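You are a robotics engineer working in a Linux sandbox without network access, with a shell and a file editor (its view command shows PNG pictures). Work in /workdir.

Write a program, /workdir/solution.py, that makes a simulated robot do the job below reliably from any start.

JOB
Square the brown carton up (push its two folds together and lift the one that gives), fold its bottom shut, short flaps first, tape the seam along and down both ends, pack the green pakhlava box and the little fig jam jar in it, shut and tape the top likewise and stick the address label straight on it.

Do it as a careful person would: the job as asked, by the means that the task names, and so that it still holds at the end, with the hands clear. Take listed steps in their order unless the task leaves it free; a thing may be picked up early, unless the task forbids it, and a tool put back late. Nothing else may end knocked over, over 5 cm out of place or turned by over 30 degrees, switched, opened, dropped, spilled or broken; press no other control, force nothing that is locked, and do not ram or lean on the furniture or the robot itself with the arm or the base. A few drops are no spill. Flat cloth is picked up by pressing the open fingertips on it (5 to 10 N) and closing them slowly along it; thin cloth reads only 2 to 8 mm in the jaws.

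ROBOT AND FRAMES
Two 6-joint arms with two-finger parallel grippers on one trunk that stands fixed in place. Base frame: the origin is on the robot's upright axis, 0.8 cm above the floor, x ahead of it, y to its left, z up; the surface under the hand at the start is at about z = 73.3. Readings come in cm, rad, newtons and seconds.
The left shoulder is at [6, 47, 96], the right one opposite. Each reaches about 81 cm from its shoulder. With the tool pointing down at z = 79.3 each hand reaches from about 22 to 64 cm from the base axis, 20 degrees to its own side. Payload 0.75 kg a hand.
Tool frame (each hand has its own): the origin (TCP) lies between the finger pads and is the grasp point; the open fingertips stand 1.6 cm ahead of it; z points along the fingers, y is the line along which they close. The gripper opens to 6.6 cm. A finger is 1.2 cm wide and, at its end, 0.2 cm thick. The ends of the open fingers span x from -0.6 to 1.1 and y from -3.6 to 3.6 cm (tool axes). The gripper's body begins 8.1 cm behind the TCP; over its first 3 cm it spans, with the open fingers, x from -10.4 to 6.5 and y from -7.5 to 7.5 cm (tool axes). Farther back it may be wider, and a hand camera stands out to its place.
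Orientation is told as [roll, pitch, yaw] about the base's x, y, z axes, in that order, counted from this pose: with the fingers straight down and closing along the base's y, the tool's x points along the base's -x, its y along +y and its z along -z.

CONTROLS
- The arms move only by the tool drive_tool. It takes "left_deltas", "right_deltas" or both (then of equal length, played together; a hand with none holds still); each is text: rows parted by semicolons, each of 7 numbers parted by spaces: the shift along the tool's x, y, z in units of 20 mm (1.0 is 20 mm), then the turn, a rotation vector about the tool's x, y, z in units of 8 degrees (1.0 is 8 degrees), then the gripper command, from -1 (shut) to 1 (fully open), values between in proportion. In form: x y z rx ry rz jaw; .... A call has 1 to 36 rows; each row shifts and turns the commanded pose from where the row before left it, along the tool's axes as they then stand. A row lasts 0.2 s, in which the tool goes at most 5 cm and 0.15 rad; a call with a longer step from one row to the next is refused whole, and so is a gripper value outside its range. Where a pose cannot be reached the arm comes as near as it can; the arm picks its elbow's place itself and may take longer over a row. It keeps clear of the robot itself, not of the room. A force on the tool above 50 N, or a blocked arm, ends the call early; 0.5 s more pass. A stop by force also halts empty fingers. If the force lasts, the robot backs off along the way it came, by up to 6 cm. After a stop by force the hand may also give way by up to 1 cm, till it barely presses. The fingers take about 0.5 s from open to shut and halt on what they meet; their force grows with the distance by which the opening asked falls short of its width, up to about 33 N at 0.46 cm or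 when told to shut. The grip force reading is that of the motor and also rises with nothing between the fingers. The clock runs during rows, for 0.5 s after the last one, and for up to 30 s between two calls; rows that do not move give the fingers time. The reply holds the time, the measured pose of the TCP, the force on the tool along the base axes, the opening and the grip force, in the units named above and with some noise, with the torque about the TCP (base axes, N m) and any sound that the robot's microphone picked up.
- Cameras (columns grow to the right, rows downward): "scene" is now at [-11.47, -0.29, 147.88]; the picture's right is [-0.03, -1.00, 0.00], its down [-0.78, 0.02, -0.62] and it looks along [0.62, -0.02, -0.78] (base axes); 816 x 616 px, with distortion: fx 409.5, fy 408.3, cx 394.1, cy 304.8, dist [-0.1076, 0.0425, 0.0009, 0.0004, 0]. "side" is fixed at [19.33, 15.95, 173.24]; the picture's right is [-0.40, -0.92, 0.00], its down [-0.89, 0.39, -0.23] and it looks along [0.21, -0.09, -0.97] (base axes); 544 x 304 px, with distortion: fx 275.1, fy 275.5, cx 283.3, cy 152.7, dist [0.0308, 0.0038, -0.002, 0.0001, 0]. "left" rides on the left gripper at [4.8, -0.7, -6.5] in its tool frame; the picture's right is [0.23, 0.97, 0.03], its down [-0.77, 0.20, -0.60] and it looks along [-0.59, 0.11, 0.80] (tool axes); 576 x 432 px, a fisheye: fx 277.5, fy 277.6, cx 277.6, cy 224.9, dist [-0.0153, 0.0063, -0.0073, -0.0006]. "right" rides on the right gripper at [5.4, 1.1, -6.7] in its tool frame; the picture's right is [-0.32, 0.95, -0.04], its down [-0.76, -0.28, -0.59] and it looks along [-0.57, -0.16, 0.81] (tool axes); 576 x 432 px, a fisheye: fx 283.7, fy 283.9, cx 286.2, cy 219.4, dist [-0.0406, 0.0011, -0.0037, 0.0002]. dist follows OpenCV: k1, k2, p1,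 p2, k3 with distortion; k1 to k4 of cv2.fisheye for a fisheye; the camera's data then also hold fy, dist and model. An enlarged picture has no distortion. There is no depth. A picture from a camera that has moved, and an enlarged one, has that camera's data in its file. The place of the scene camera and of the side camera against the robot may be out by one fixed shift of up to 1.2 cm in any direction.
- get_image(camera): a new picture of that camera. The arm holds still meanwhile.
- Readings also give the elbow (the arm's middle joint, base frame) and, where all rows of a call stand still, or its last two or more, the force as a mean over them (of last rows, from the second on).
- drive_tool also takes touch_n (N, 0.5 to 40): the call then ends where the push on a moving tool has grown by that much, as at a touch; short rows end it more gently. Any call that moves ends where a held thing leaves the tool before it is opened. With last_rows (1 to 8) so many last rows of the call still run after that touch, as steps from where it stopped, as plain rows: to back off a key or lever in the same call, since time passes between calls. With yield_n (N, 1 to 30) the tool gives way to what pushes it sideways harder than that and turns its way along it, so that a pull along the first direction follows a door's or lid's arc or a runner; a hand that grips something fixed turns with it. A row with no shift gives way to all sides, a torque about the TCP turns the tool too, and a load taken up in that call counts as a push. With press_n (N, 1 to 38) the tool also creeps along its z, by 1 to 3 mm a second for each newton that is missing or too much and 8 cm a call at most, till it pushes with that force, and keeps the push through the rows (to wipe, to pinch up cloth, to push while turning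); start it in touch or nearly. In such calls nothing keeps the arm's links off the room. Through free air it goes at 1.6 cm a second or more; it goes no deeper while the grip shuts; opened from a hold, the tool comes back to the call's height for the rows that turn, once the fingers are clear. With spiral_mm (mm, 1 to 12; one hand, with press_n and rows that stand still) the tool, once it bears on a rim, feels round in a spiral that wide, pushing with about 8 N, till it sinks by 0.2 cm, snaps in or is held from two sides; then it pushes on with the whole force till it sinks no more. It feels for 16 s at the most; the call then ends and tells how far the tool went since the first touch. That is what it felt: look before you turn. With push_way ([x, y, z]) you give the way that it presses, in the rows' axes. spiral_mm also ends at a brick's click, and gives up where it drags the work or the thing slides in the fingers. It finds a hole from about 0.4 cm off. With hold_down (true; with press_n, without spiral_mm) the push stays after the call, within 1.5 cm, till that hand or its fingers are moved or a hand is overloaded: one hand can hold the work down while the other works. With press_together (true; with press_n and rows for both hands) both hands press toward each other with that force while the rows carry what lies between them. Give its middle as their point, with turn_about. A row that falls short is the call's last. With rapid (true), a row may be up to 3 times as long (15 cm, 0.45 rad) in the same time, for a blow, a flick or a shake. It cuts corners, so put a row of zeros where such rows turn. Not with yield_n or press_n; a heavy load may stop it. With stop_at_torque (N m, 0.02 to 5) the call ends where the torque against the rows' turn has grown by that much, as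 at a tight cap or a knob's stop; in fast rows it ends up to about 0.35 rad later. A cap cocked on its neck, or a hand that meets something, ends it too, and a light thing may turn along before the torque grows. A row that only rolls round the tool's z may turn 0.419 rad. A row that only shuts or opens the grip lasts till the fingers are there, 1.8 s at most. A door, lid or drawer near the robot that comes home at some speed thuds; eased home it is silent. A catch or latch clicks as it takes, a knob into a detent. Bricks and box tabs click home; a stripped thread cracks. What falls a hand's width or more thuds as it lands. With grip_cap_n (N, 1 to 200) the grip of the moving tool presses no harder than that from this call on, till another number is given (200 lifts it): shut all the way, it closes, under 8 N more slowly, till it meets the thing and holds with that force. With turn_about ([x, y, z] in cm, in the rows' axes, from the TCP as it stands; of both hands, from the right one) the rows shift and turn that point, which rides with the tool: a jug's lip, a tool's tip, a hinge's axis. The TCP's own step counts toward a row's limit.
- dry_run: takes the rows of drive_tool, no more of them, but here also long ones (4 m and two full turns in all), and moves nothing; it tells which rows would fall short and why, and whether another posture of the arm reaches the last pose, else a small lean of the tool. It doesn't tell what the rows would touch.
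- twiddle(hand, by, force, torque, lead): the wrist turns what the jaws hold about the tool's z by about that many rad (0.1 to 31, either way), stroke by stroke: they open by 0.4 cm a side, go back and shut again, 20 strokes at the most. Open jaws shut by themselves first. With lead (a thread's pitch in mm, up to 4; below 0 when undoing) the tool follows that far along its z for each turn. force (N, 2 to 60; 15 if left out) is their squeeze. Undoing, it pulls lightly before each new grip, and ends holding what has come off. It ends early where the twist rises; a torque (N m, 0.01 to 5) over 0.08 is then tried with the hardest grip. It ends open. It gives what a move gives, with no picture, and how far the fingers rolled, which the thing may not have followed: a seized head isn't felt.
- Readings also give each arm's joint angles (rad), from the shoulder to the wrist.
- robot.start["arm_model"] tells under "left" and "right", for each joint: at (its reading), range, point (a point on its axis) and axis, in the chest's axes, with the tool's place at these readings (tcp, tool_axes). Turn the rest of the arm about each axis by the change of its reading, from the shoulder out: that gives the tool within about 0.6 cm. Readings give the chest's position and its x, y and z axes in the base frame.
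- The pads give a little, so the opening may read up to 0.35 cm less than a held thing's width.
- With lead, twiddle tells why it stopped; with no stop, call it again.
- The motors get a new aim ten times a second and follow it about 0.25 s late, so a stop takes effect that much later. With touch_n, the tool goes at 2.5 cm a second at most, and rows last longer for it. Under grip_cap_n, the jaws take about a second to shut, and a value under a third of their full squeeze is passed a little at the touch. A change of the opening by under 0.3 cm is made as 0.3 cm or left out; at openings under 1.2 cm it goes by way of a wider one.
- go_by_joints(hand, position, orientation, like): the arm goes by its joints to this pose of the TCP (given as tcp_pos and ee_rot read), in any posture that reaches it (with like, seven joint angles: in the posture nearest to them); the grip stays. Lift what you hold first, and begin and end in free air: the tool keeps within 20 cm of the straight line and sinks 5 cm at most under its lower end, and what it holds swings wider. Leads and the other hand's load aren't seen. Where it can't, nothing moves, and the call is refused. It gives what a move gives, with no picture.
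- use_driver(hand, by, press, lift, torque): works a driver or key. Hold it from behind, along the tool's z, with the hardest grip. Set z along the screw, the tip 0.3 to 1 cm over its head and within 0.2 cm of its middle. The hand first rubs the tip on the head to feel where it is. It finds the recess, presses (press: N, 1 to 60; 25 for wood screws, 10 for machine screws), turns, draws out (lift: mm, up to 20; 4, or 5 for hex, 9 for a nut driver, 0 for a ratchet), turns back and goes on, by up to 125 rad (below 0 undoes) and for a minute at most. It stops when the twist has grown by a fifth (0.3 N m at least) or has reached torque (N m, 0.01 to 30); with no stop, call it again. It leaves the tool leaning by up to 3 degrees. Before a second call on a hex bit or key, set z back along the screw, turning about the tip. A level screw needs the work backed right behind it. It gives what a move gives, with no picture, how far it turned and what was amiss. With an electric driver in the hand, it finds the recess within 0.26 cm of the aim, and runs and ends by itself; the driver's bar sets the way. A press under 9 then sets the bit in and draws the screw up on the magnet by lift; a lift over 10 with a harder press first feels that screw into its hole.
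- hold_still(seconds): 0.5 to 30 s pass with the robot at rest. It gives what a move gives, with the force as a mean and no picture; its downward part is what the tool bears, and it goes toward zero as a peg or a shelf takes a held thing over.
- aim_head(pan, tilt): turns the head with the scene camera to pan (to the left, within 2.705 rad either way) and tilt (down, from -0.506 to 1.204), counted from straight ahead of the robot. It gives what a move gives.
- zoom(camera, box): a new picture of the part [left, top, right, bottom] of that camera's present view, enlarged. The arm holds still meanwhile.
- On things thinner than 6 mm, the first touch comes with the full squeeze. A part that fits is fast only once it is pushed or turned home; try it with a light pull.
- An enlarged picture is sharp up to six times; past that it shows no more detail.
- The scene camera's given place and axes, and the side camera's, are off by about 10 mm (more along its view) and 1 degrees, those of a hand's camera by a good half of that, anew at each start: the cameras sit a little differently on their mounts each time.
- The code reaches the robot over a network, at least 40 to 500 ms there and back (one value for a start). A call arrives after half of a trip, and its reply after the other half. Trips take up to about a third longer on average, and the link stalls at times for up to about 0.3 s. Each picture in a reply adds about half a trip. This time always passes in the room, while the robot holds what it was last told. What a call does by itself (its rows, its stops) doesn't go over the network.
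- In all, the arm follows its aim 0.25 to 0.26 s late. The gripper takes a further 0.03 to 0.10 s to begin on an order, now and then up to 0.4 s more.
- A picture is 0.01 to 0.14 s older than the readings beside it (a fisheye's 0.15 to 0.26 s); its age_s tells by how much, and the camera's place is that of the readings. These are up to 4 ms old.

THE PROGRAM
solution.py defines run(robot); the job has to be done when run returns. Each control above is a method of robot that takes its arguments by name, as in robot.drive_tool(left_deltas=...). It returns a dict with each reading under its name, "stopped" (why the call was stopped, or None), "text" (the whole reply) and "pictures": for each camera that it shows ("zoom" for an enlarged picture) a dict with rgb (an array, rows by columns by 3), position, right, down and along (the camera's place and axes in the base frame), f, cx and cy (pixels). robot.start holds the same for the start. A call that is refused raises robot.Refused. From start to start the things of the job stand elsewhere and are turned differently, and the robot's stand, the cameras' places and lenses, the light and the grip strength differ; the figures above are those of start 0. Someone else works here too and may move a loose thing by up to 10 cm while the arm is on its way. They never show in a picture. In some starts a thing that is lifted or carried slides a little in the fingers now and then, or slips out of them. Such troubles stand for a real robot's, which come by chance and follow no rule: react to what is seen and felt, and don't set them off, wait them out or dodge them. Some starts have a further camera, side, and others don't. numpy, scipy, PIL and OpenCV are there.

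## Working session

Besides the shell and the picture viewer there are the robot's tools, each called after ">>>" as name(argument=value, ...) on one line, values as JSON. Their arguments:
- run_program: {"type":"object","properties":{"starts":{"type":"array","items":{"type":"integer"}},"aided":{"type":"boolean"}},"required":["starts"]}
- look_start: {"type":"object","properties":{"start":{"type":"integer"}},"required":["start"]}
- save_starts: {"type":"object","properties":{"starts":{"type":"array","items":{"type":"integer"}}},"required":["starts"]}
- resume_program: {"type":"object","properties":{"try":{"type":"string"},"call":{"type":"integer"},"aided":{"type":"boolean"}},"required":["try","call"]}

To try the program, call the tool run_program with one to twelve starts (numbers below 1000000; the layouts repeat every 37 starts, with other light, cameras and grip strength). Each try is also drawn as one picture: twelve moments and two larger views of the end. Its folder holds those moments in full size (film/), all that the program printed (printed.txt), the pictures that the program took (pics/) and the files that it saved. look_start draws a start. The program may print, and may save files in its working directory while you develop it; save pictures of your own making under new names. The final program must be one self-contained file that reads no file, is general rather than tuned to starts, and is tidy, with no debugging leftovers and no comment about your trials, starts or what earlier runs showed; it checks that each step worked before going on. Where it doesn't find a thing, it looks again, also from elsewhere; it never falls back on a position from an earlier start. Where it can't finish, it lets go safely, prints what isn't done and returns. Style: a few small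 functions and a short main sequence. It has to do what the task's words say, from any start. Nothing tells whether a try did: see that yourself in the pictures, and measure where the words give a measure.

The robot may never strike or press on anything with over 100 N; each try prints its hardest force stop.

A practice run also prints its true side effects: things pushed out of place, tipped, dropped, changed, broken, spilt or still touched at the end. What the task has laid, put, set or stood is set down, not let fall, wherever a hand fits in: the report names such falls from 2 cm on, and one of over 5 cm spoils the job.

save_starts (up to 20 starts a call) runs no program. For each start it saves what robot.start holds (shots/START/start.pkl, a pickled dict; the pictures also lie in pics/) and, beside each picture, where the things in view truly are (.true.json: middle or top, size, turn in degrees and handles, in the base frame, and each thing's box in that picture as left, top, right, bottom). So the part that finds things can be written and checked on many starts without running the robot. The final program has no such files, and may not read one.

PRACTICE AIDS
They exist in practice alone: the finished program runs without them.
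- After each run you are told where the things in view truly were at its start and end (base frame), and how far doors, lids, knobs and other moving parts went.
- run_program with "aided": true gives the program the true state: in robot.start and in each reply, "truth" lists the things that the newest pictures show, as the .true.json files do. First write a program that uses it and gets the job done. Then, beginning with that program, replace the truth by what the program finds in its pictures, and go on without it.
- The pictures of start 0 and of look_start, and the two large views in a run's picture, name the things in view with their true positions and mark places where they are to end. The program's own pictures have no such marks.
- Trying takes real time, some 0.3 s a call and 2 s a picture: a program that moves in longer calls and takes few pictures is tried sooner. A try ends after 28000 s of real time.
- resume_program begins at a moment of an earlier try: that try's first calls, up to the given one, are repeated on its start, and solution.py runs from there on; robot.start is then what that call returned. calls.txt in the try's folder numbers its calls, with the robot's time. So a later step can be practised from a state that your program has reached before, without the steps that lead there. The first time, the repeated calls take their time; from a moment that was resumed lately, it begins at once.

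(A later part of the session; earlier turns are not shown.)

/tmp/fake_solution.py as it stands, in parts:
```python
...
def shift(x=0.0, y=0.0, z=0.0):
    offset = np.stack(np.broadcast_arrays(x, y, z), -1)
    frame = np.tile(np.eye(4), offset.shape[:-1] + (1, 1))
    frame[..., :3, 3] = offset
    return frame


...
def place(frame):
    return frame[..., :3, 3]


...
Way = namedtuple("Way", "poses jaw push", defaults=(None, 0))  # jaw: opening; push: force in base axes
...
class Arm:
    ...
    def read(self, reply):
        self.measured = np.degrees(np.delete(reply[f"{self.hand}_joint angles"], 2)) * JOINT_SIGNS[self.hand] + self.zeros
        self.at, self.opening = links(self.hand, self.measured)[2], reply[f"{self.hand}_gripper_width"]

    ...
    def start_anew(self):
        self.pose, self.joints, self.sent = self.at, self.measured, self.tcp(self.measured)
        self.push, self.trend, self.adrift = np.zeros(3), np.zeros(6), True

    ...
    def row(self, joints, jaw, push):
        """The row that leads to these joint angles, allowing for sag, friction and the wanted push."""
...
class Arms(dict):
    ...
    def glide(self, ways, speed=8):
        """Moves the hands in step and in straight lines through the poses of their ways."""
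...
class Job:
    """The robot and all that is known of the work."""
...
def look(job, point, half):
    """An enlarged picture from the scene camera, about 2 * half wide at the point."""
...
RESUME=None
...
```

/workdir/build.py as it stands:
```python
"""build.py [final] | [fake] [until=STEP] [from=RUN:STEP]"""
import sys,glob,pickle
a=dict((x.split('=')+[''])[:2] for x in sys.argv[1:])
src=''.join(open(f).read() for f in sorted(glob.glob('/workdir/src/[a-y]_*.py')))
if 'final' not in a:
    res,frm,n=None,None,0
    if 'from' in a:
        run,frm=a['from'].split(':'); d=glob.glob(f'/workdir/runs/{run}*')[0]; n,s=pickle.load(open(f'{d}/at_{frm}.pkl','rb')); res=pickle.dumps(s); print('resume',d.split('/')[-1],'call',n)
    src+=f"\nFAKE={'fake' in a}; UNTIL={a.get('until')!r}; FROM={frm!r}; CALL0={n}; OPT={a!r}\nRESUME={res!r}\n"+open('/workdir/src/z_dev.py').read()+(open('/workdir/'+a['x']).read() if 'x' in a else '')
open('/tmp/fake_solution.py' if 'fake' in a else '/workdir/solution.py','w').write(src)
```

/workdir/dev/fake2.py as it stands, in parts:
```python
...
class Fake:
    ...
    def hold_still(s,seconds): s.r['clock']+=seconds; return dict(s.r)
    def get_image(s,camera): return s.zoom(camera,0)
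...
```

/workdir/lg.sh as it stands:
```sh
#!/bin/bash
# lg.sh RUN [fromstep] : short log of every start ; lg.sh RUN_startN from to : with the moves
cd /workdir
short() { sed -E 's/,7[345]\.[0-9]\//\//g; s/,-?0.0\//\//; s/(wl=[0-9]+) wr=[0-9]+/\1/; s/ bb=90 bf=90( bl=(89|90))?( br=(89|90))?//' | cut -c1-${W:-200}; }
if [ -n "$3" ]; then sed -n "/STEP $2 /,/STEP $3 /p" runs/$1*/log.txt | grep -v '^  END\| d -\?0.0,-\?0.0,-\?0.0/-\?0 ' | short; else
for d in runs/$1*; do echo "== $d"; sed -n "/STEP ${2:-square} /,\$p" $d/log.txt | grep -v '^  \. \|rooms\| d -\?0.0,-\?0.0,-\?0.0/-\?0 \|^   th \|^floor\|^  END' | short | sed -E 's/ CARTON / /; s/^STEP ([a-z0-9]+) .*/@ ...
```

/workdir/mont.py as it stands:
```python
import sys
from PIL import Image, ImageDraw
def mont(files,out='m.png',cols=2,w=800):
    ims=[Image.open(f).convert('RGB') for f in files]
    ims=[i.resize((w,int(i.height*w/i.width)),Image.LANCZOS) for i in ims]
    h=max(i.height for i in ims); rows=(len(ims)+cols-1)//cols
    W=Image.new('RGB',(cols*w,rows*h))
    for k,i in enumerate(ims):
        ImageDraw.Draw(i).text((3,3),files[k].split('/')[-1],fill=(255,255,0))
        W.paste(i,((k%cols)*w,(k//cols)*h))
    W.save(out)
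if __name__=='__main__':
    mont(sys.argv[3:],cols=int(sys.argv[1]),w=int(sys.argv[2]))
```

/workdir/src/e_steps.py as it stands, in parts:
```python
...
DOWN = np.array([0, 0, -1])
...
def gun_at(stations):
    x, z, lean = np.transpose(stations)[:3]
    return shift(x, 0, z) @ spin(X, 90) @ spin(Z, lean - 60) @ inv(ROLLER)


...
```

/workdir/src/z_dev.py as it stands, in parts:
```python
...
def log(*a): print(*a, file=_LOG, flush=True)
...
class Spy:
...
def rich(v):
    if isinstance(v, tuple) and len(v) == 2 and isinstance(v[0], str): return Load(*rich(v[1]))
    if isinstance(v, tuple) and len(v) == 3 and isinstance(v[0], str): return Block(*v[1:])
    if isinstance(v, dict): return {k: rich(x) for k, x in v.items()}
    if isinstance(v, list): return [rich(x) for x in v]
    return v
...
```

View /workdir/m2.png

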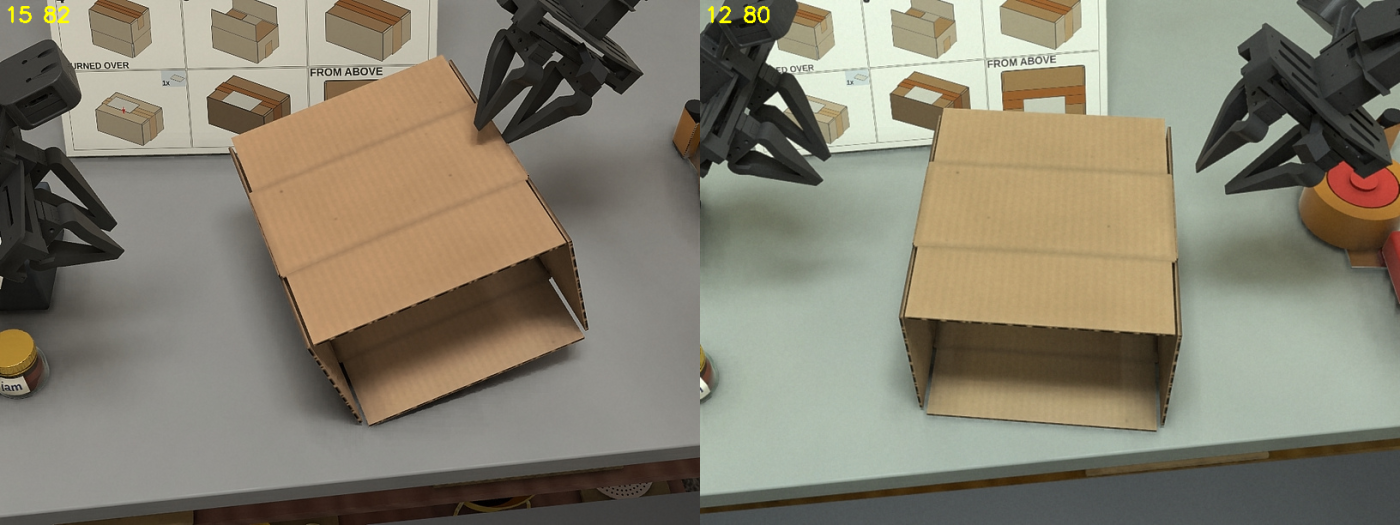

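View /workdir/m.png

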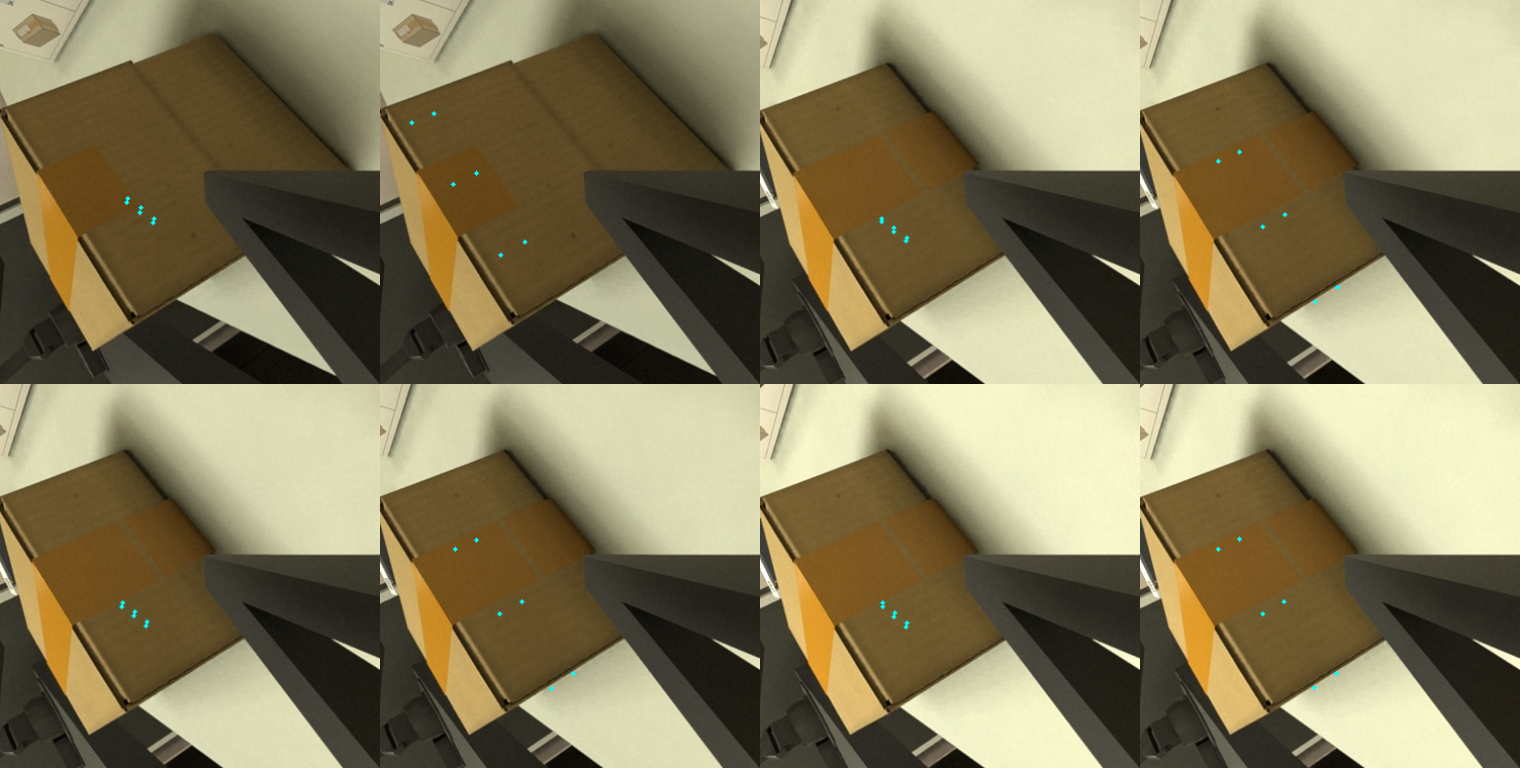

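```bash
cd /workdir && W=170 ./lg.sh 077_start19 btape zzz | grep -v 'TAPE\|SEE gun' | sed -n '7,22p;30,75p' | sed 's/err .*//'; W=200 ./lg.sh 077_start13 back tshort | head -9 | sed 's/err .*//'
```

```text
  . 155 travel:388 l e=-0.1,-0.2,-0.2 r0 F=4,-10,-0 w6.6 r e=0.1,-0.1,0.3 r1 F=-7,-6,-5 w2.2
  gun: grip -3.3,-1.8,0.9 dip 71
  . 158 travel:388 l e=-0.2,-0.2,-0.2 r0 F=5,-11,0 w6.6 r e=0.4,-0.6,-0.4 r2 F=-2,-1,-9 w2.2
  . 159 lay_tape:1256 l e=-0.2,0.6,-0.3 r2 F=-1,2,25 w6.4
  . 160 roll:1243 l e=-0.3,0.5,-0.3 r2 F=-3,6,24 w6.4 r e=-0.0,0.1,0.1 r1 F=12,0,-5 w2.2
    roller 12.1,0.1,-3.9 q 22,-3,122,-53,-16,51
  . 161 roll:1243 l e=-0.2,0.6,-0.4 r2 F=-5,5,26 w6.4 r e=-0.2,0.4,0.3 r2 F=5,-5,-10 w2.2 heard: rip
    roller 11.5,0.2,-0.8 q 23,-6,120,-68,-13,67
  . 162 roll:1243 l e=0.0,0.0,0.0 r0 F=-3,4,23 w6.4 r e=0.0,0.0,0.0 r0 F=8,4,-2 w2.2 right hand out of reach, approached as far as the arm can: row 11 (row 11: the arm ca
    roller 7.8,-0.1,0.9 q 35,-9,118,-102,2,98
RETRY a pose was out of reach
  . 163 rise:951 l e=-0.1,0.6,-3.9 r5 F=1,-0,-5 w6.6
  . 164 rise:951 r e=-0.4,-0.2,1.4 r2 F=2,0,-10 w2.2
  165 SEE carton s q1.04 39.0,-9.6/-56 d -2.0,0.3/-1 v 90 
  . 166 travel:388 l e=-0.1,0.5,-3.7 r5 F=-4,8,0 w6.6 r e=-0.1,-0.0,1.7 r2 F=-6,-5,-4 w2.2 heard: snap
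  . 167 settle:410 r e=-0.0,0.0,-0.8 r1 F=-1,1,-2 w2.2
  . 176 settle:410 l e=0.0,-0.0,-1.6 r2 F=4,-6,-1 w6.6
  . 177 settle:412 l e=0.1,-0.0,-1.5 r2 F=2,-2,-5 w6.6
  . 178 lay_tape:1256 l e=-0.1,0.8,-0.4 r3 F=-1,1,24 w6.6
  . 179 roll:1243 l e=-0.1,0.8,-0.3 r2 F=-4,4,25 w6.6 r e=0.0,0.0,-0.1 r0 F=13,0,-5 w2.2 heard: rip
    roller 12.5,0.1,-4.2 q 26,-4,123,142,12,-143
  . 180 roll:1243 l e=-0.1,0.8,-0.3 r2 F=-6,7,25 w6.5 r e=-0.2,0.6,0.1 r2 F=6,-6,-9 w2.3 heard: rip
    roller 11.5,0.3,-1.1 q 27,-7,120,120,9,-120
  . 181 roll:1243 l e=-0.2,0.6,-0.4 r2 F=-2,4,25 w6.5 r e=-0.5,0.7,-0.6 r3 F=-3,-7,-0 w2.2 heard: rip, rip, rip, rip
    roller 1.3,-0.3,0.7 q 59,-3,111,98,-28,-102
  . 182 lay_tape:1261 l e=-0.1,0.2,-0.3 r1 F=4,-2,21 w0.0
  . 183 roll:1243 l e=-0.1,0.2,-0.4 r1 F=-6,5,22 w0.0 r e=-1.5,0.9,-1.3 r7 F=0,-15,-5 w2.2 heard: rip, rip, rip, rip
    roller -14.5,-0.5,-2.6 q 91,41,64,97,-69,-130
  . 184 roll:1243 l e=-0.2,0.2,-0.4 r1 F=-6,6,20 w0.0 r e=1.4,-0.9,-0.6 r2 F=-1,23,-8 w2.2
    roller -12.4,0.1,-3.0 q 90,51,54,95,-74,-141
  . 185 roll:1243 l e=-0.3,0.2,-0.4 r1 F=-2,3,20 w0.0 r e=1.3,-0.9,-0.4 r3 F=-2,4,0 w2.2
    roller -12.1,-0.0,-4.5 q 90,53,54,94,-75,-140
  . 186 roll:1243 l e=-0.3,0.2,-0.4 r1 F=-3,2,20 w0.0 r e=0.9,-0.8,-0.4 r3 F=-2,18,-7 w2.2
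    roller -12.2,-0.2,-4.5 q 87,38,71,98,-67,-123
  . 187 roll:1243 l e=-0.3,0.2,-0.4 r1 F=2,-1,21 w0.0 r e=1.4,-1.1,-0.3 r4 F=-1,17,-6 w2.2 heard: snap
    roller -11.2,-0.1,-4.2 q 85,31,78,98,-63,-117
  . 188 roll:1243 l e=-0.2,0.2,-0.4 r1 F=-3,2,21 w0.0 r e=-0.1,0.0,-0.3 r1 F=4,9,-3 w2.2
    roller -1.5,-0.2,7.1 q 67,-0,96,112,-41,-123
  . 189 rise:951 l e=0.3,0.1,-0.1 r0 F=-0,-1,-6 w0.0
  . 190 travel:388 r e=-0.2,-0.1,-0.1 r0 F=1,0,-2 w2.2
  . 191 set_down:1213 r e=-0.1,-0.0,0.1 r0 F=-3,1,5 w2.2
  . 192 grip:417 r e=-0.2,-0.0,-0.1 r0 F=-2,-0,2 w5.0
  . 193 rise:951 r e=0.2,-0.0,-0.1 r0 F=8,0,-4 w5.0
  . 195 travel:388 l e=0.1,-0.1,-0.1 r0 F=6,-4,3 w0.0
  196 SEE carton s q1.25 40.8,-10.4/-52 d 1.7,1.0/4 v 90 
  . 198 travel:388 r e=0.1,-0.2,-0.0 r0 F=-7,1,1 w6.5
RETRY the tape does not run down both ends
  . 200 rise:951 l e=0.1,-0.1,0.0 r0 F=2,0,-5 w0.0
  . 201 rise:951 r e=-0.1,-0.2,-0.1 r0 F=0,0,-5 w6.5
  . 204 travel:388 r e=0.2,0.0,0.1 r0 F=7,-0,-4 w5.6
  . 206 take_gun:1201 r e=-0.2,-0.1,-0.0 r0 F=-6,0,4 w5.6
  . 207 grip:417 r e=-0.2,-0.1,-0.1 r1 F=-6,-1,5 w2.2
  . 208 travel:388 r e=0.0,0.0,0.0 r0 F=-2,0,-2 w0.0 stopped in row 16 (right hand): the held thing left the tool; the commanded pose is now the measured one
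RETRY stopped in row 16 (right hand): the held thing left the tool; the commanded pose is now the measured one
  . 209 rise:951 l e=0.0,0.1,0.4 r1 F=-1,1,-6 w0.0
  . 210 rise:951 r e=0.3,0.1,0.2 r1 F=-0,-2,-6 w0.0
FAILED btape Trouble(OutOfReach('a pose was out of reach')) [('attempt', 1418)]
  . 211 travel:388 l e=0.3,-0.0,0.8 r1 F=-0,-1,2 w0.0
  . 212 settle:410 l e=-0.0,0.1,-0.1 r0 F=-1,-0,2 w0.0
  . 213 settle:412 l e=0.1,0.2,-0.1 r1 F=1,-0,4 w0.0
  . 214 travel:388 r e=0.1,-0.1,0.6 r1 F=0,0,-5 w0.0
  . 215 settle:410 r e=-0.1,0.1,-0.1 r1 F=0,1,3 w0.0
STEP back 290 t=735
  291 SEE carton s q1.33 36.4,-3.5/-58 d -0.1,0.0/-0 v 90 
  . 292 travel:388 r e=0.0,0.0,-0.1 r0 F=7,3,2 w0.0
  . 294 travel:388 l e=0.6,-0.1,-0.1 r2 F=-3,6,2 w6.6
  . 296 slide_to:1307 l e=0.0,0.0,0.0 r0 F=-4,5,3 w6.6 left hand out of reach, approached as far as the arm can: row 4 (row 4: the arm can't take that pose from this posture; short by 0.5 cm and 0.0 r
RETRY a pose was out of reach
  . 297 rise:951 l e=0.3,-0.3,0.3 r1 F=1,0,-7 w6.6
  . 298 rise:951 r e=-0.3,-0.1,0.5 r1 F=0,-0,-4 w0.0
  . 300 travel:388 r e=-0.1,-0.2,0.7 r1 F=0,0,4 w0.0
```

```bash
cd /workdir && W=170 ./lg.sh 077_start13 btape t2 | grep -v 'TAPE\|SEE gun' | sed -n '7,40p' | sed 's/err .*//' | grep -v 'travel\|rise\|grip:\|set_down'; cat dev/xw.py | head -20
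```

```text
  151 SEE carton s q1.09 41.0,-13.0/-51 d 0.0,-0.1/-0 v 90 
  154 SEE carton s q0.96 41.1,-13.0/-51 d 0.0,0.1/-0 v 90 
  gun: grip -3.1,-1.8,1.7 dip 71
  . 157 lay_tape:1256 l e=0.0,0.5,-0.4 r2 F=0,-1,28 w6.5
  . 158 roll:1243 l e=0.0,0.5,-0.4 r2 F=-3,5,27 w6.5 r e=0.0,-0.1,-0.0 r1 F=14,-2,-4 w2.2 heard: rip
    roller 12.5,-0.1,-4.1 q 16,-2,117,99,24,-106
  . 159 roll:1243 l e=0.0,0.5,-0.4 r2 F=-7,9,28 w6.5 r e=-0.3,0.7,0.0 r2 F=6,-2,-10 w2.3 heard: rip
    roller 11.3,-0.0,-1.1 q 17,-4,113,85,24,-90
  . 160 roll:1243 l e=0.0,0.6,-0.5 r2 F=-4,4,26 w6.5 r e=-0.2,0.6,-0.3 r3 F=-2,-5,0 w2.2 heard: rip, rip, rip, rip
    roller 1.2,0.0,0.9 q 48,-9,113,-69,14,60
  . 161 lay_tape:1261 l e=0.2,0.1,-0.4 r1 F=6,-5,22 w0.0
  . 162 roll:1243 l e=0.2,0.1,-0.4 r1 F=-4,4,22 w0.0 r e=-1.0,0.6,-0.9 r7 F=1,-11,-2 w2.2 heard: rip, rip, rip, rip
    roller -14.7,-0.3,-2.3 q 90,26,87,-89,63,57
  . 163 roll:1243 l e=0.0,0.1,-0.4 r1 F=8,-7,24 w0.0 r e=0.6,-0.4,0.0 r2 F=-3,19,-7 w2.2
    roller -13.5,0.0,-2.3 q 91,33,82,-91,68,51
  . 164 roll:1243 l e=-0.2,0.1,-0.4 r1 F=1,-0,23 w0.0 r e=0.4,-0.3,0.2 r1 F=-4,6,2 w2.2
    roller -13.4,0.1,-4.1 q 91,35,84,-93,68,54
  . 165 roll:1243 l e=-0.3,0.0,-0.4 r2 F=-5,3,22 w0.0 r e=0.4,-0.4,0.1 r1 F=-2,16,-6 w2.2
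    roller -13.3,-0.2,-4.1 q 87,22,92,-88,59,65
  . 166 roll:1243 l e=-0.3,0.0,-0.4 r2 F=-3,2,21 w0.0 r e=0.4,-0.5,0.3 r2 F=-3,18,-4 w2.2 heard: snap
    roller -13.1,-0.2,-3.7 q 84,17,96,-87,55,70
  . 167 roll:1243 l e=-0.2,-0.0,-0.3 r1 F=-1,1,21 w0.0 r e=0.1,0.1,-0.2 r1 F=5,10,-1 w2.2
    roller -1.6,0.0,7.4 q 59,-8,101,-57,30,42
  176 SEE carton s q1.13 40.3,-12.8/-55 d -0.6,-0.4/-4 v 90 

def walls(job):
    try: _walls(job)
    except Trouble as e: log("WALLS", e)
    park(job)
def _walls(job):
    for h, k in [(RIGHT, -1)]:
        job.travel({h: Way(job.rim @ aim(-k * (END + 7), -5 if k < 0 else 6, 1, 130 if k < 0 else -40, 22, 90 * k), WIDE_OPEN)})
        if FAKE: continue
        p = job.robot.get_image(camera=h)['pictures'][h]; v = carried(inv(camera_frame(p)) @ job.rim, [(-k * END, 0, -5)])[0]
        a = np.arctan2(norm(v[:2]), v[2]); c = np.array([p['cx'], p['cy']]) + p['f'] * a * v[:2] / norm(v[:2]); c = np.clip(c, (161, 121), (414, 310))
        z = job.robot.zoom(camera=h, box=[int(x) for x in (*c - (160, 120), *c + (160, 120))])['pictures']['zoom']
        cv2.imwrite('w%03d%s.jpg' % (_N[0], h[0]), np.ascontiguousarray(z['rgb'][..., ::-1]))
STEPS = [x for n, s in STEPS for x in ([(n, lambda job, s=s: (walls(job), UNTIL2(), s(job)))] if n in ('t2', 'label') else [(n, s)])]
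def UNTIL2():
    if OPT.get('stopw') == _N[2]: raise RuntimeError('done')
```

```bash
cd /workdir && grep -h 'out of reach' runs/07[2-7]*/log.txt | grep -v 'RETRY\|FAILED' | sed -E 's/ e=[^ ]+ r[0-9]+ F=[^ ]+ w[0-9.]+//g' | cut -c1-420 | sed 's/hand out of reach, approached as far as the arm can//; s/the arm can.t take that pose from this posture/CANT/' | head -24
```

```text
  . 170 travel:358 l r left : row 6 (row 6: CANT; short by 3.1 cm and 0.122 rad)
  . 175 travel:358 r right : row 11 (row 11: CANT; short by 0.9 cm and 0.087 rad)
WALLS the move was cut short: out of reach
  . 317 travel:358 l r right : row 11 (row 11: CANT; short by 0.4 cm and 0.017 rad)
  . 34 travel:358 l r right : row 18 (row 18: CANT; short by 1.2 cm and 0.07 rad)
  . 97 crease_long_flap:806 l left : row 3 (row 3: CANT; short by 0.3 cm and 0.122 rad)
  . 103 travel:358 l r left : row 5 (row 5: CANT; short by 1.6 cm and 0.105 rad)
  . 137 roll:867 r right : row 14 (row 14: CANT; short by 1.2 cm and 0.14 rad) heard: rip, rip
  . 151 roll:867 r right : row 13 (row 13: CANT; short by 1.4 cm and 0.14 rad) heard: rip
  . 141 lay_tape:923 l left : row 4 (row 4: the arm would meet the other arm; short by 1.1 cm and 0.017 rad)
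  . 142 grip:408 l left : row 1 (row 1: the arm would meet the other arm; short by 1.4 cm and 0.035 rad)
  . 174 travel:379 l r right : row 14 (row 14: CANT; short by 1.4 cm and 0.122 rad)
  . 113 travel:379 l r left : row 11 (row 11: CANT; short by 1.1 cm and 0.07 rad)
  . 148 tumble:792 l r left : row 3 (row 3: the arm would meet the robot's body; short by 1.6 cm and 0.0 rad)
  . 162 tumble:792 l r left : row 3 (row 3: the arm would meet the robot's body; short by 1.7 cm and 0.0 rad)
  . 176 tumble:792 l r left : row 3 (row 3: the arm would meet the robot's body; short by 1.8 cm and 0.0 rad)
  . 34 travel:379 l r right : row 18 (row 18: CANT; short by 1.2 cm and 0.07 rad)
  . 238 travel:379 l r left : row 14 (row 14: joint 6 at its end (1 is at the shoulder); short by 0.7 cm and 0.017 rad)
  . 286 travel:379 l r right : row 12 (row 12: CANT; short by 0.9 cm and 0.087 rad)
  . 220 travel:379 l left : row 9 (row 9: CANT; short by 1.5 cm and 0.035 rad)
  . 290 travel:388 l r right : row 16 (row 16: CANT; short by 2.2 cm and 0.087 rad)
  . 153 travel:388 l r right : row 29 (row 29: CANT; short by 1.6 cm and 0.07 rad)
  . 302 travel:388 l r left : row 10 (row 10: CANT; short by 1.3 cm and 0.07 rad)
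  . 255 travel:388 l r left : row 18 (row 18: CANT; short by 0.9 cm and 0.07 rad)
```

```bash
cd /workdir
cat > dev/x1.py <<'E'

def run(robot):
    global JOB
    spy = Spy(robot); spy.start = spy.hold_still(seconds=0.5); JOB = job = Job(spy)
    s = rich(pickle.loads(RESUME)); vars(job).update(s['job']); job.lens['rgb'] = np.zeros((616, 816, 3), np.uint8)
    def shot(name, p): cv2.imwrite(name + '.jpg', np.ascontiguousarray(p[..., ::-1]))
    shot('a', look(job, place(job.rim @ shift(-14, 0, -2)), 9).rgb)
    for c in ('right', 'left'): shot(c, spy.get_image(camera=c)['pictures'][c]['rgb'])
    log(spy.start['text'])
E
python3 build.py from=077_start13:btape x=dev/x1.py
```

```text
resume 077_start13 call 143
```

>>> resume_program(try="077_start13", call=164, aided=true)

```text
start 13: the program ran to its end; ended at 422 s after 4 calls; force stops 0; side effects: pc carton back bottom is still touched; pc gun is still touched; picture: runs/078_start13/film.png
truly, at the start (base frame, cm): brown carton middle [47.1, -12.5, 74.9], turned -80.0 degrees; green pakhlava box middle [45.2, 28.7, 76.5], turned -8.0 degrees; brown carton inside top [42.7, -13.3, 82.6], turned -80.0 degrees; little fig jam jar middle [46.3, 12.4, 77.3], turned -118.0 degrees; address label middle [58.4, 23.8, 82.2], turned -89.0 degrees; brown carton left bottom flap middle [38.1, -10.6, 75.6], turned to 0.0 degrees (shut 90.0, open 0.0); brown carton front bottom flap middle [38.4, -14.1, 74.9], turned to 0.0 degrees (shut 90.0, open 0.0); brown carton left wall middle [46.5, -9.1, 75.6], turned to 2.0 degrees (shut 90.0, open 0.0); brown carton back bottom flap middle [41.0, -28.9, 75.8], turned to 0.0 degrees (shut 90.0, open 0.0); brown carton left top flap middle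 [54.9, -7.6, 75.6], turned to 0.0 degrees (shut 90.0, open 0.0); brown carton back wall middle [49.8, -27.3, 75.8], turned to 178.0 degrees (shut 90.0, open 0.0); brown carton front top flap middle [55.9, -11.0, 74.9], turned to 0.0 degrees (shut 90.0, open 0.0); brown carton back top flap middle [58.5, -25.7, 75.8], turned to 0.0 degrees (shut 90.0, open 0.0); label feeder middle [61.0, 23.8, 78.5], turned -89.0 degrees
truly, at the end (base frame, cm): brown carton middle [34.5, -16.5, 87.4], turned -57.0 degrees; green pakhlava box middle [45.2, 28.7, 76.5], turned -8.0 degrees; brown carton inside top [40.9, -12.2, 91.8], turned -57.0 degrees; little fig jam jar middle [46.3, 12.4, 77.3], turned -118.0 degrees; address label middle [58.4, 23.8, 82.2], turned -89.0 degrees; brown carton left bottom flap middle [36.9, -6.1, 92.0], turned to 90.0 degrees (shut 90.0, open 0.0); red tape gun middle [26.0, 5.2, 99.9], turned -52.0 degrees; brown carton back bottom flap middle [44.1, -10.1, 92.4], turned to 90.3 degrees (shut 90.0, open 0.0); brown carton left wall middle [34.8, -2.9, 87.4], turned to 90.0 degrees (shut 90.0, open 0.0); brown carton back wall middle [47.3, -8.0, 87.4], turned to 90.1 degrees (shut 90.0, open 0.0); brown carton front bottom flap middle [37.7, -14.4, 92.4], turned to 90.3 degrees (shut 90.0, open 0.0); brown carton left top flap middle [34.8, -2.9, 78.9], turned to -0.0 degrees (shut 90.0, open 0.0); brown carton back top flap middle [47.2, -8.1, 78.5], turned to 2.8 degrees (shut 90.0, open 0.0); brown carton front top flap middle [34.5, -16.4, 78.5], turned to 0.5 degrees (shut 90.0, open 0.0); label feeder middle [61.0, 23.8, 78.5], turned -89.0 degrees; carton leaflet middle [83.5, -13.8, 88.0], turned -78.0 degrees
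truly, parts that move: brown carton left bottom flap turns from 90 (shut) to 0 (open) degrees: 0 at the start, 0 to 115.1 on the way, 90 at the end; brown carton front bottom flap turns from 90 (shut) to 0 (open) degrees: 0 at the start, -0.4 to 90.3 on the way, 90.3 at the end; brown carton left wall turns from 90 (shut) to 0 (open) degrees: 2 at the start, 2 to 135 on the way, 90 at the end; brown carton back bottom flap turns from 90 (shut) to 0 (open) degrees: 0 at the start, -0.6 to 90.3 on the way, 90.3 at the end; brown carton left top flap turns from 90 (shut) to 0 (open) degrees: 0 at the start, 0 to 0 on the way, -0 at the end; brown carton back wall turns from 90 (shut) to 0 (open) degrees: 178 at the start, 45 to 178 on the way, 90.1 at the end; brown carton front top flap turns from 90 (shut) to 0 (open) degrees: 0 at the start, -1.1 to 3.2 on the way, 0.5 at the end; brown carton back top flap turns from 90 (shut) to 0 (open) degrees: 0 at the start, -1.9 to 3.1 on the way, 2.8 at the end
[ WARN:0@373.772] global loadsave.cpp:1063 imwrite_ Unsupported depth image for selected encoder is fallbacked to CV_8U.
```

```bash
cd /workdir && python3 mont.py 3 560 runs/078_start13/{a,right,left}.jpg; grep 'right_tcp\|right_ee\|right joint' runs/078_start13/log.txt
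```

```text
right_tcp_pos: [21.81, 9.71, 100.32]
right_ee_rot: [-1.424, -0.449, 1.944]
```

View /workdir/m.png

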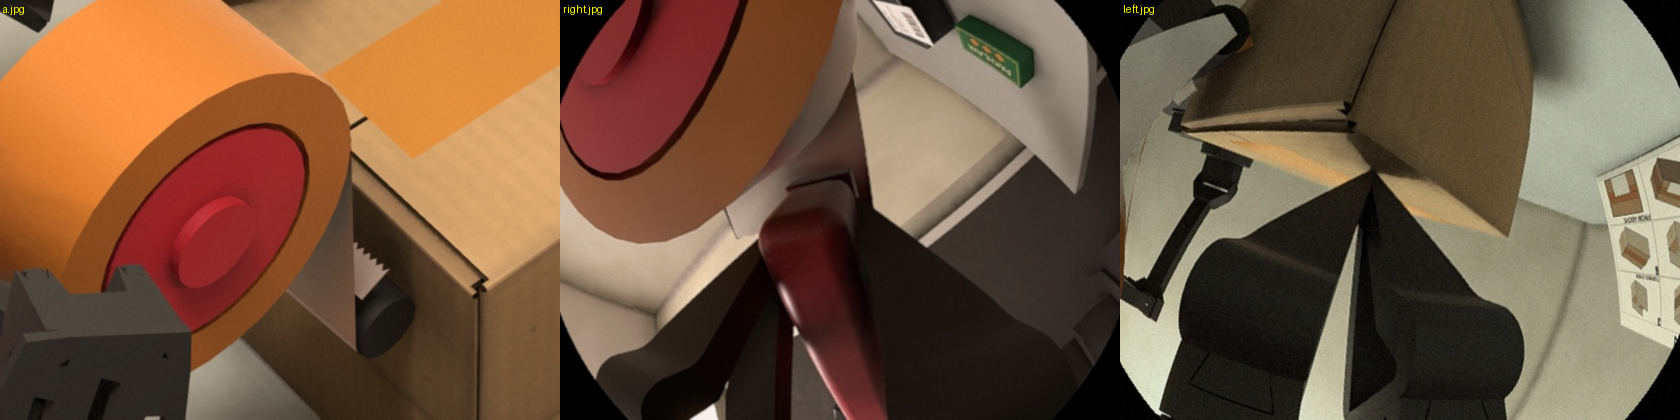

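```bash
cd /workdir && cat > dev/x1.py <<'E'

def run(robot):
    global JOB
    spy = Spy(robot); spy.start = spy.hold_still(seconds=0.5); JOB = job = Job(spy)
    s = rich(pickle.loads(ST)); vars(job).update(s['job']); job.lens['rgb'] = np.zeros((616, 816, 3), np.uint8); arms = job.arms; arm = arms[RIGHT]
    seam = job.rim @ shift(-1.3, 0, -0.4)
    for h, p in ((LEFT, 18 * DOWN), (RIGHT, seam[:3, X] * 6)):
        vars(arms[h]).update(s['arms'][h]); arms[h].read(spy.start); arms[h].start_anew(); [arms[h].row(arms[h].measured, 0, p) for _ in range(3)]
    def shot(name): cv2.imwrite(name + '.jpg', np.uint8(look(job, place(job.rim @ shift(-14, 0, -2)), 9).rgb[..., ::-1]))
    def roll(stations, speed=2):
        push = np.array(stations)[:, 3:] @ seam[:3, [X, Z]].T
        arms.glide({RIGHT: Way(seam @ gun_at(stations) @ arm.load.grip, push=push)}, speed)
    for i, z in enumerate((-2.8, -2, -1.3, -0.7, -0.1, -3.8)):
        roll([(-12.2, z, 33, 6, 0)]); shot('s%d' % i)
E
python3 - <<'E'
import pickle
f=open('/workdir/runs/077_start13/rec.pkl','rb')
while True:
    r=pickle.load(f)
    if r['n']==155: break
open('/workdir/dev/x1.py','a').write('ST=%r\n'%pickle.dumps(r['state']))
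E
python3 build.py x=dev/x1.py
```

```text
(no output)
```

>>> resume_program(try="077_start13", call=164)

```text
start 13: the program ran to its end; ended at 433 s after 19 calls; force stops 0; side effects: pc carton back bottom is still touched; pc gun is still touched; picture: runs/079_start13/film.png
truly, at the start (base frame, cm): brown carton middle [47.1, -12.5, 74.9], turned -80.0 degrees; green pakhlava box middle [45.2, 28.7, 76.5], turned -8.0 degrees; brown carton inside top [42.7, -13.3, 82.6], turned -80.0 degrees; little fig jam jar middle [46.3, 12.4, 77.3], turned -118.0 degrees; address label middle [58.4, 23.8, 82.2], turned -89.0 degrees; brown carton left bottom flap middle [38.1, -10.6, 75.6], turned to 0.0 degrees (shut 90.0, open 0.0); brown carton front bottom flap middle [38.4, -14.1, 74.9], turned to 0.0 degrees (shut 90.0, open 0.0); brown carton left wall middle [46.5, -9.1, 75.6], turned to 2.0 degrees (shut 90.0, open 0.0); brown carton back bottom flap middle [41.0, -28.9, 75.8], turned to 0.0 degrees (shut 90.0, open 0.0); brown carton left top flap middle [54.9, -7.6, 75.6], turned to 0.0 degrees (shut 90.0, open 0.0); brown carton back wall middle [49.8, -27.3, 75.8], turned to 178.0 degrees (shut 90.0, open 0.0); brown carton front top flap middle [55.9, -11.0, 74.9], turned to 0.0 degrees (shut 90.0, open 0.0); brown carton back top flap middle [58.5, -25.7, 75.8], turned to 0.0 degrees (shut 90.0, open 0.0); label feeder middle [61.0, 23.8, 78.5], turned -89.0 degrees
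truly, at the end (base frame, cm): brown carton middle [34.4, -16.5, 87.4], turned -57.0 degrees; green pakhlava box middle [45.2, 28.7, 76.5], turned -8.0 degrees; brown carton inside top [40.8, -12.3, 91.8], turned -57.0 degrees; little fig jam jar middle [46.3, 12.4, 77.3], turned -118.0 degrees; address label middle [58.4, 23.8, 82.2], turned -89.0 degrees; brown carton left bottom flap middle [36.8, -6.1, 92.0], turned to 90.0 degrees (shut 90.0, open 0.0); red tape gun middle [26.0, 5.2, 98.5], turned -53.0 degrees; brown carton back bottom flap middle [44.1, -10.2, 92.4], turned to 90.3 degrees (shut 90.0, open 0.0); brown carton left wall middle [34.7, -3.0, 87.4], turned to 90.0 degrees (shut 90.0, open 0.0); brown carton back wall middle [47.2, -8.1, 87.4], turned to 90.0 degrees (shut 90.0, open 0.0); brown carton front bottom flap middle [37.6, -14.4, 92.4], turned to 90.3 degrees (shut 90.0, open 0.0); brown carton right bottom flap middle [44.9, -18.4, 92.1], turned to 90.0 degrees (shut 90.0, open 0.0); brown carton left top flap middle [34.7, -3.0, 78.9], turned to -0.0 degrees (shut 90.0, open 0.0); brown carton back top flap middle [47.1, -8.1, 78.5], turned to 2.2 degrees (shut 90.0, open 0.0); brown carton front top flap middle [34.5, -16.5, 78.5], turned to 1.1 degrees (shut 90.0, open 0.0); label feeder middle [61.0, 23.8, 78.5], turned -89.0 degrees
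truly, parts that move: brown carton left bottom flap turns from 90 (shut) to 0 (open) degrees: 0 at the start, 0 to 90 on the way, 90 at the end; brown carton front bottom flap turns from 90 (shut) to 0 (open) degrees: 0 at the start, 0 to 90.3 on the way, 90.3 at the end; brown carton left wall turns from 90 (shut) to 0 (open) degrees: 2 at the start, 2 to 90 on the way, 90 at the end; brown carton back bottom flap turns from 90 (shut) to 0 (open) degrees: 0 at the start, 0 to 90.3 on the way, 90.3 at the end; brown carton left top flap turns from 90 (shut) to 0 (open) degrees: 0 at the start, 0 to 0 on the way, -0 at the end; brown carton back wall turns from 90 (shut) to 0 (open) degrees: 178 at the start, 90 to 178 on the way, 90 at the end; brown carton front top flap turns from 90 (shut) to 0 (open) degrees: 0 at the start, 0 to 1.3 on the way, 1.1 at the end; brown carton back top flap turns from 90 (shut) to 0 (open) degrees: 0 at the start, 0 to 2.8 on the way, 2.2 at the end
```

```bash
cd /workdir && python3 mont.py 3 440 runs/079_start13/s?.jpg; cat runs/079_start13/log.txt | cut -c1-100
```

```text
  . 2 roll:1613 r e=0.1,-0.0,-1.1 r1 F=-3,15,-8 w2.2
    roller -13.4,-0.2,-4.3 q 91,35,84,-92,68,53
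  . 5 roll:1613 r e=0.2,-0.2,-1.6 r1 F=-3,6,-11 w2.2
    roller -13.4,-0.3,-4.2 q 91,34,84,-91,67,52
  . 8 roll:1613 r e=0.6,-0.4,-1.9 r2 F=-3,5,-11 w2.2
    roller -13.1,-0.3,-3.9 q 91,34,84,-90,67,52
  . 11 roll:1613 r e=0.6,-0.3,-1.8 r2 F=-3,5,-12 w2.2
    roller -13.1,-0.2,-3.1 q 91,33,83,-90,67,51
  . 14 roll:1613 r e=0.6,-0.3,-1.9 r2 F=-2,5,-12 w2.2
    roller -13.1,-0.2,-2.6 q 91,33,83,-89,67,50
  . 17 roll:1613 r e=0.3,-0.1,-1.1 r2 F=-3,5,0 w2.2
    roller -13.0,-0.0,-4.9 q 91,36,85,-93,68,53
```

View /workdir/m.png

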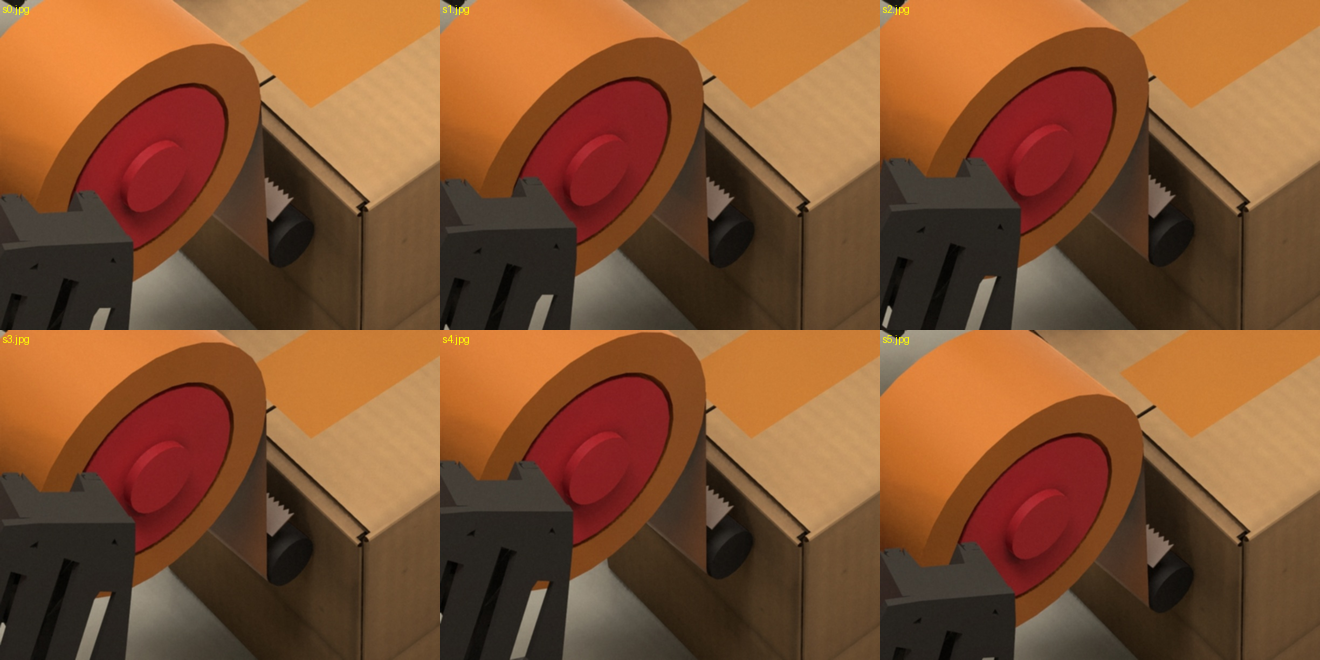

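```bash
cd /workdir && sed -i 's/(-2.8, -2, -1.3, -0.7, -0.1, -3.8)/(0.4, 0.9, 1.4, 1.9, 2.3, -2.8)/' dev/x1.py && python3 build.py x=dev/x1.py
```

```text
(no output)
```

>>> resume_program(try="077_start13", call=164)

```text
start 13: the program ran to its end; ended at 435 s after 19 calls; force stops 0; side effects: pc carton back bottom is still touched; pc gun is still touched; picture: runs/080_start13/film.png
truly, at the start (base frame, cm): brown carton middle [47.1, -12.5, 74.9], turned -80.0 degrees; green pakhlava box middle [45.2, 28.7, 76.5], turned -8.0 degrees; brown carton inside top [42.7, -13.3, 82.6], turned -80.0 degrees; little fig jam jar middle [46.3, 12.4, 77.3], turned -118.0 degrees; address label middle [58.4, 23.8, 82.2], turned -89.0 degrees; brown carton left bottom flap middle [38.1, -10.6, 75.6], turned to 0.0 degrees (shut 90.0, open 0.0); brown carton front bottom flap middle [38.4, -14.1, 74.9], turned to 0.0 degrees (shut 90.0, open 0.0); brown carton left wall middle [46.5, -9.1, 75.6], turned to 2.0 degrees (shut 90.0, open 0.0); brown carton back bottom flap middle [41.0, -28.9, 75.8], turned to 0.0 degrees (shut 90.0, open 0.0); brown carton left top flap middle [54.9, -7.6, 75.6], turned to 0.0 degrees (shut 90.0, open 0.0); brown carton back wall middle [49.8, -27.3, 75.8], turned to 178.0 degrees (shut 90.0, open 0.0); brown carton front top flap middle [55.9, -11.0, 74.9], turned to 0.0 degrees (shut 90.0, open 0.0); brown carton back top flap middle [58.5, -25.7, 75.8], turned to 0.0 degrees (shut 90.0, open 0.0); label feeder middle [61.0, 23.8, 78.5], turned -89.0 degrees
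truly, at the end (base frame, cm): brown carton middle [34.6, -16.7, 87.4], turned -56.0 degrees; green pakhlava box middle [45.2, 28.7, 76.5], turned -8.0 degrees; brown carton inside top [41.0, -12.4, 91.8], turned -56.0 degrees; little fig jam jar middle [46.3, 12.4, 77.3], turned -118.0 degrees; address label middle [58.4, 23.8, 82.2], turned -89.0 degrees; brown carton left bottom flap middle [36.8, -6.3, 92.0], turned to 90.0 degrees (shut 90.0, open 0.0); red tape gun middle [27.6, 4.7, 101.6], turned -53.0 degrees; brown carton back bottom flap middle [44.2, -10.2, 92.4], turned to 90.3 degrees (shut 90.0, open 0.0); brown carton left wall middle [34.7, -3.1, 87.4], turned to 90.0 degrees (shut 90.0, open 0.0); brown carton back wall middle [47.3, -8.0, 87.4], turned to 90.0 degrees (shut 90.0, open 0.0); brown carton front bottom flap middle [37.8, -14.5, 92.4], turned to 90.3 degrees (shut 90.0, open 0.0); brown carton right bottom flap middle [45.1, -18.5, 92.1], turned to 90.0 degrees (shut 90.0, open 0.0); brown carton left top flap middle [34.7, -3.1, 78.9], turned to -0.0 degrees (shut 90.0, open 0.0); brown carton back top flap middle [47.2, -8.1, 78.5], turned to 1.4 degrees (shut 90.0, open 0.0); brown carton front top flap middle [34.7, -16.7, 78.5], turned to 1.3 degrees (shut 90.0, open 0.0); label feeder middle [61.0, 23.8, 78.5], turned -89.0 degrees
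truly, parts that move: brown carton left bottom flap turns from 90 (shut) to 0 (open) degrees: 0 at the start, 0 to 90 on the way, 90 at the end; brown carton front bottom flap turns from 90 (shut) to 0 (open) degrees: 0 at the start, 0 to 90.3 on the way, 90.3 at the end; brown carton left wall turns from 90 (shut) to 0 (open) degrees: 2 at the start, 2 to 90 on the way, 90 at the end; brown carton back bottom flap turns from 90 (shut) to 0 (open) degrees: 0 at the start, 0 to 90.3 on the way, 90.3 at the end; brown carton left top flap turns from 90 (shut) to 0 (open) degrees: 0 at the start, 0 to 0 on the way, -0 at the end; brown carton back wall turns from 90 (shut) to 0 (open) degrees: 178 at the start, 90 to 178 on the way, 90 at the end; brown carton front top flap turns from 90 (shut) to 0 (open) degrees: 0 at the start, 0 to 1.7 on the way, 1.3 at the end; brown carton back top flap turns from 90 (shut) to 0 (open) degrees: 0 at the start, 0 to 2.8 on the way, 1.4 at the end
```

```bash
cd /workdir && python3 mont.py 3 400 runs/080_start13/s?.jpg; cat runs/080_start13/log.txt | cut -c1-100
```

```text
  . 2 roll:1613 r e=0.6,-0.2,-1.9 r2 F=-3,6,-12 w2.2
    roller -13.2,-0.2,-2.2 q 91,33,82,-89,68,49
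  . 5 roll:1613 r e=0.7,-0.2,-2.0 r2 F=-2,5,-12 w2.2
    roller -13.1,-0.2,-1.7 q 91,32,81,-89,68,48
  . 8 roll:1613 r e=0.7,-0.3,-1.9 r2 F=-2,6,-12 w2.2
    roller -13.1,-0.3,-1.2 q 91,32,81,-88,68,47
  . 11 roll:1613 r e=0.9,-0.3,-1.5 r3 F=-2,2,-9 w2.2
    roller -12.3,-0.1,0.6 q 90,31,81,-88,68,43
  . 14 roll:1613 r e=1.7,-0.6,-1.5 r4 F=1,2,-10 w2.2
    roller -11.3,0.1,1.3 q 90,31,81,-88,68,41
  . 17 roll:1613 r e=1.8,-0.7,-0.3 r12 F=-0,3,6 w2.2 heard: rip, rip
    roller -10.0,0.5,-0.4 q 90,35,84,-94,69,42
```

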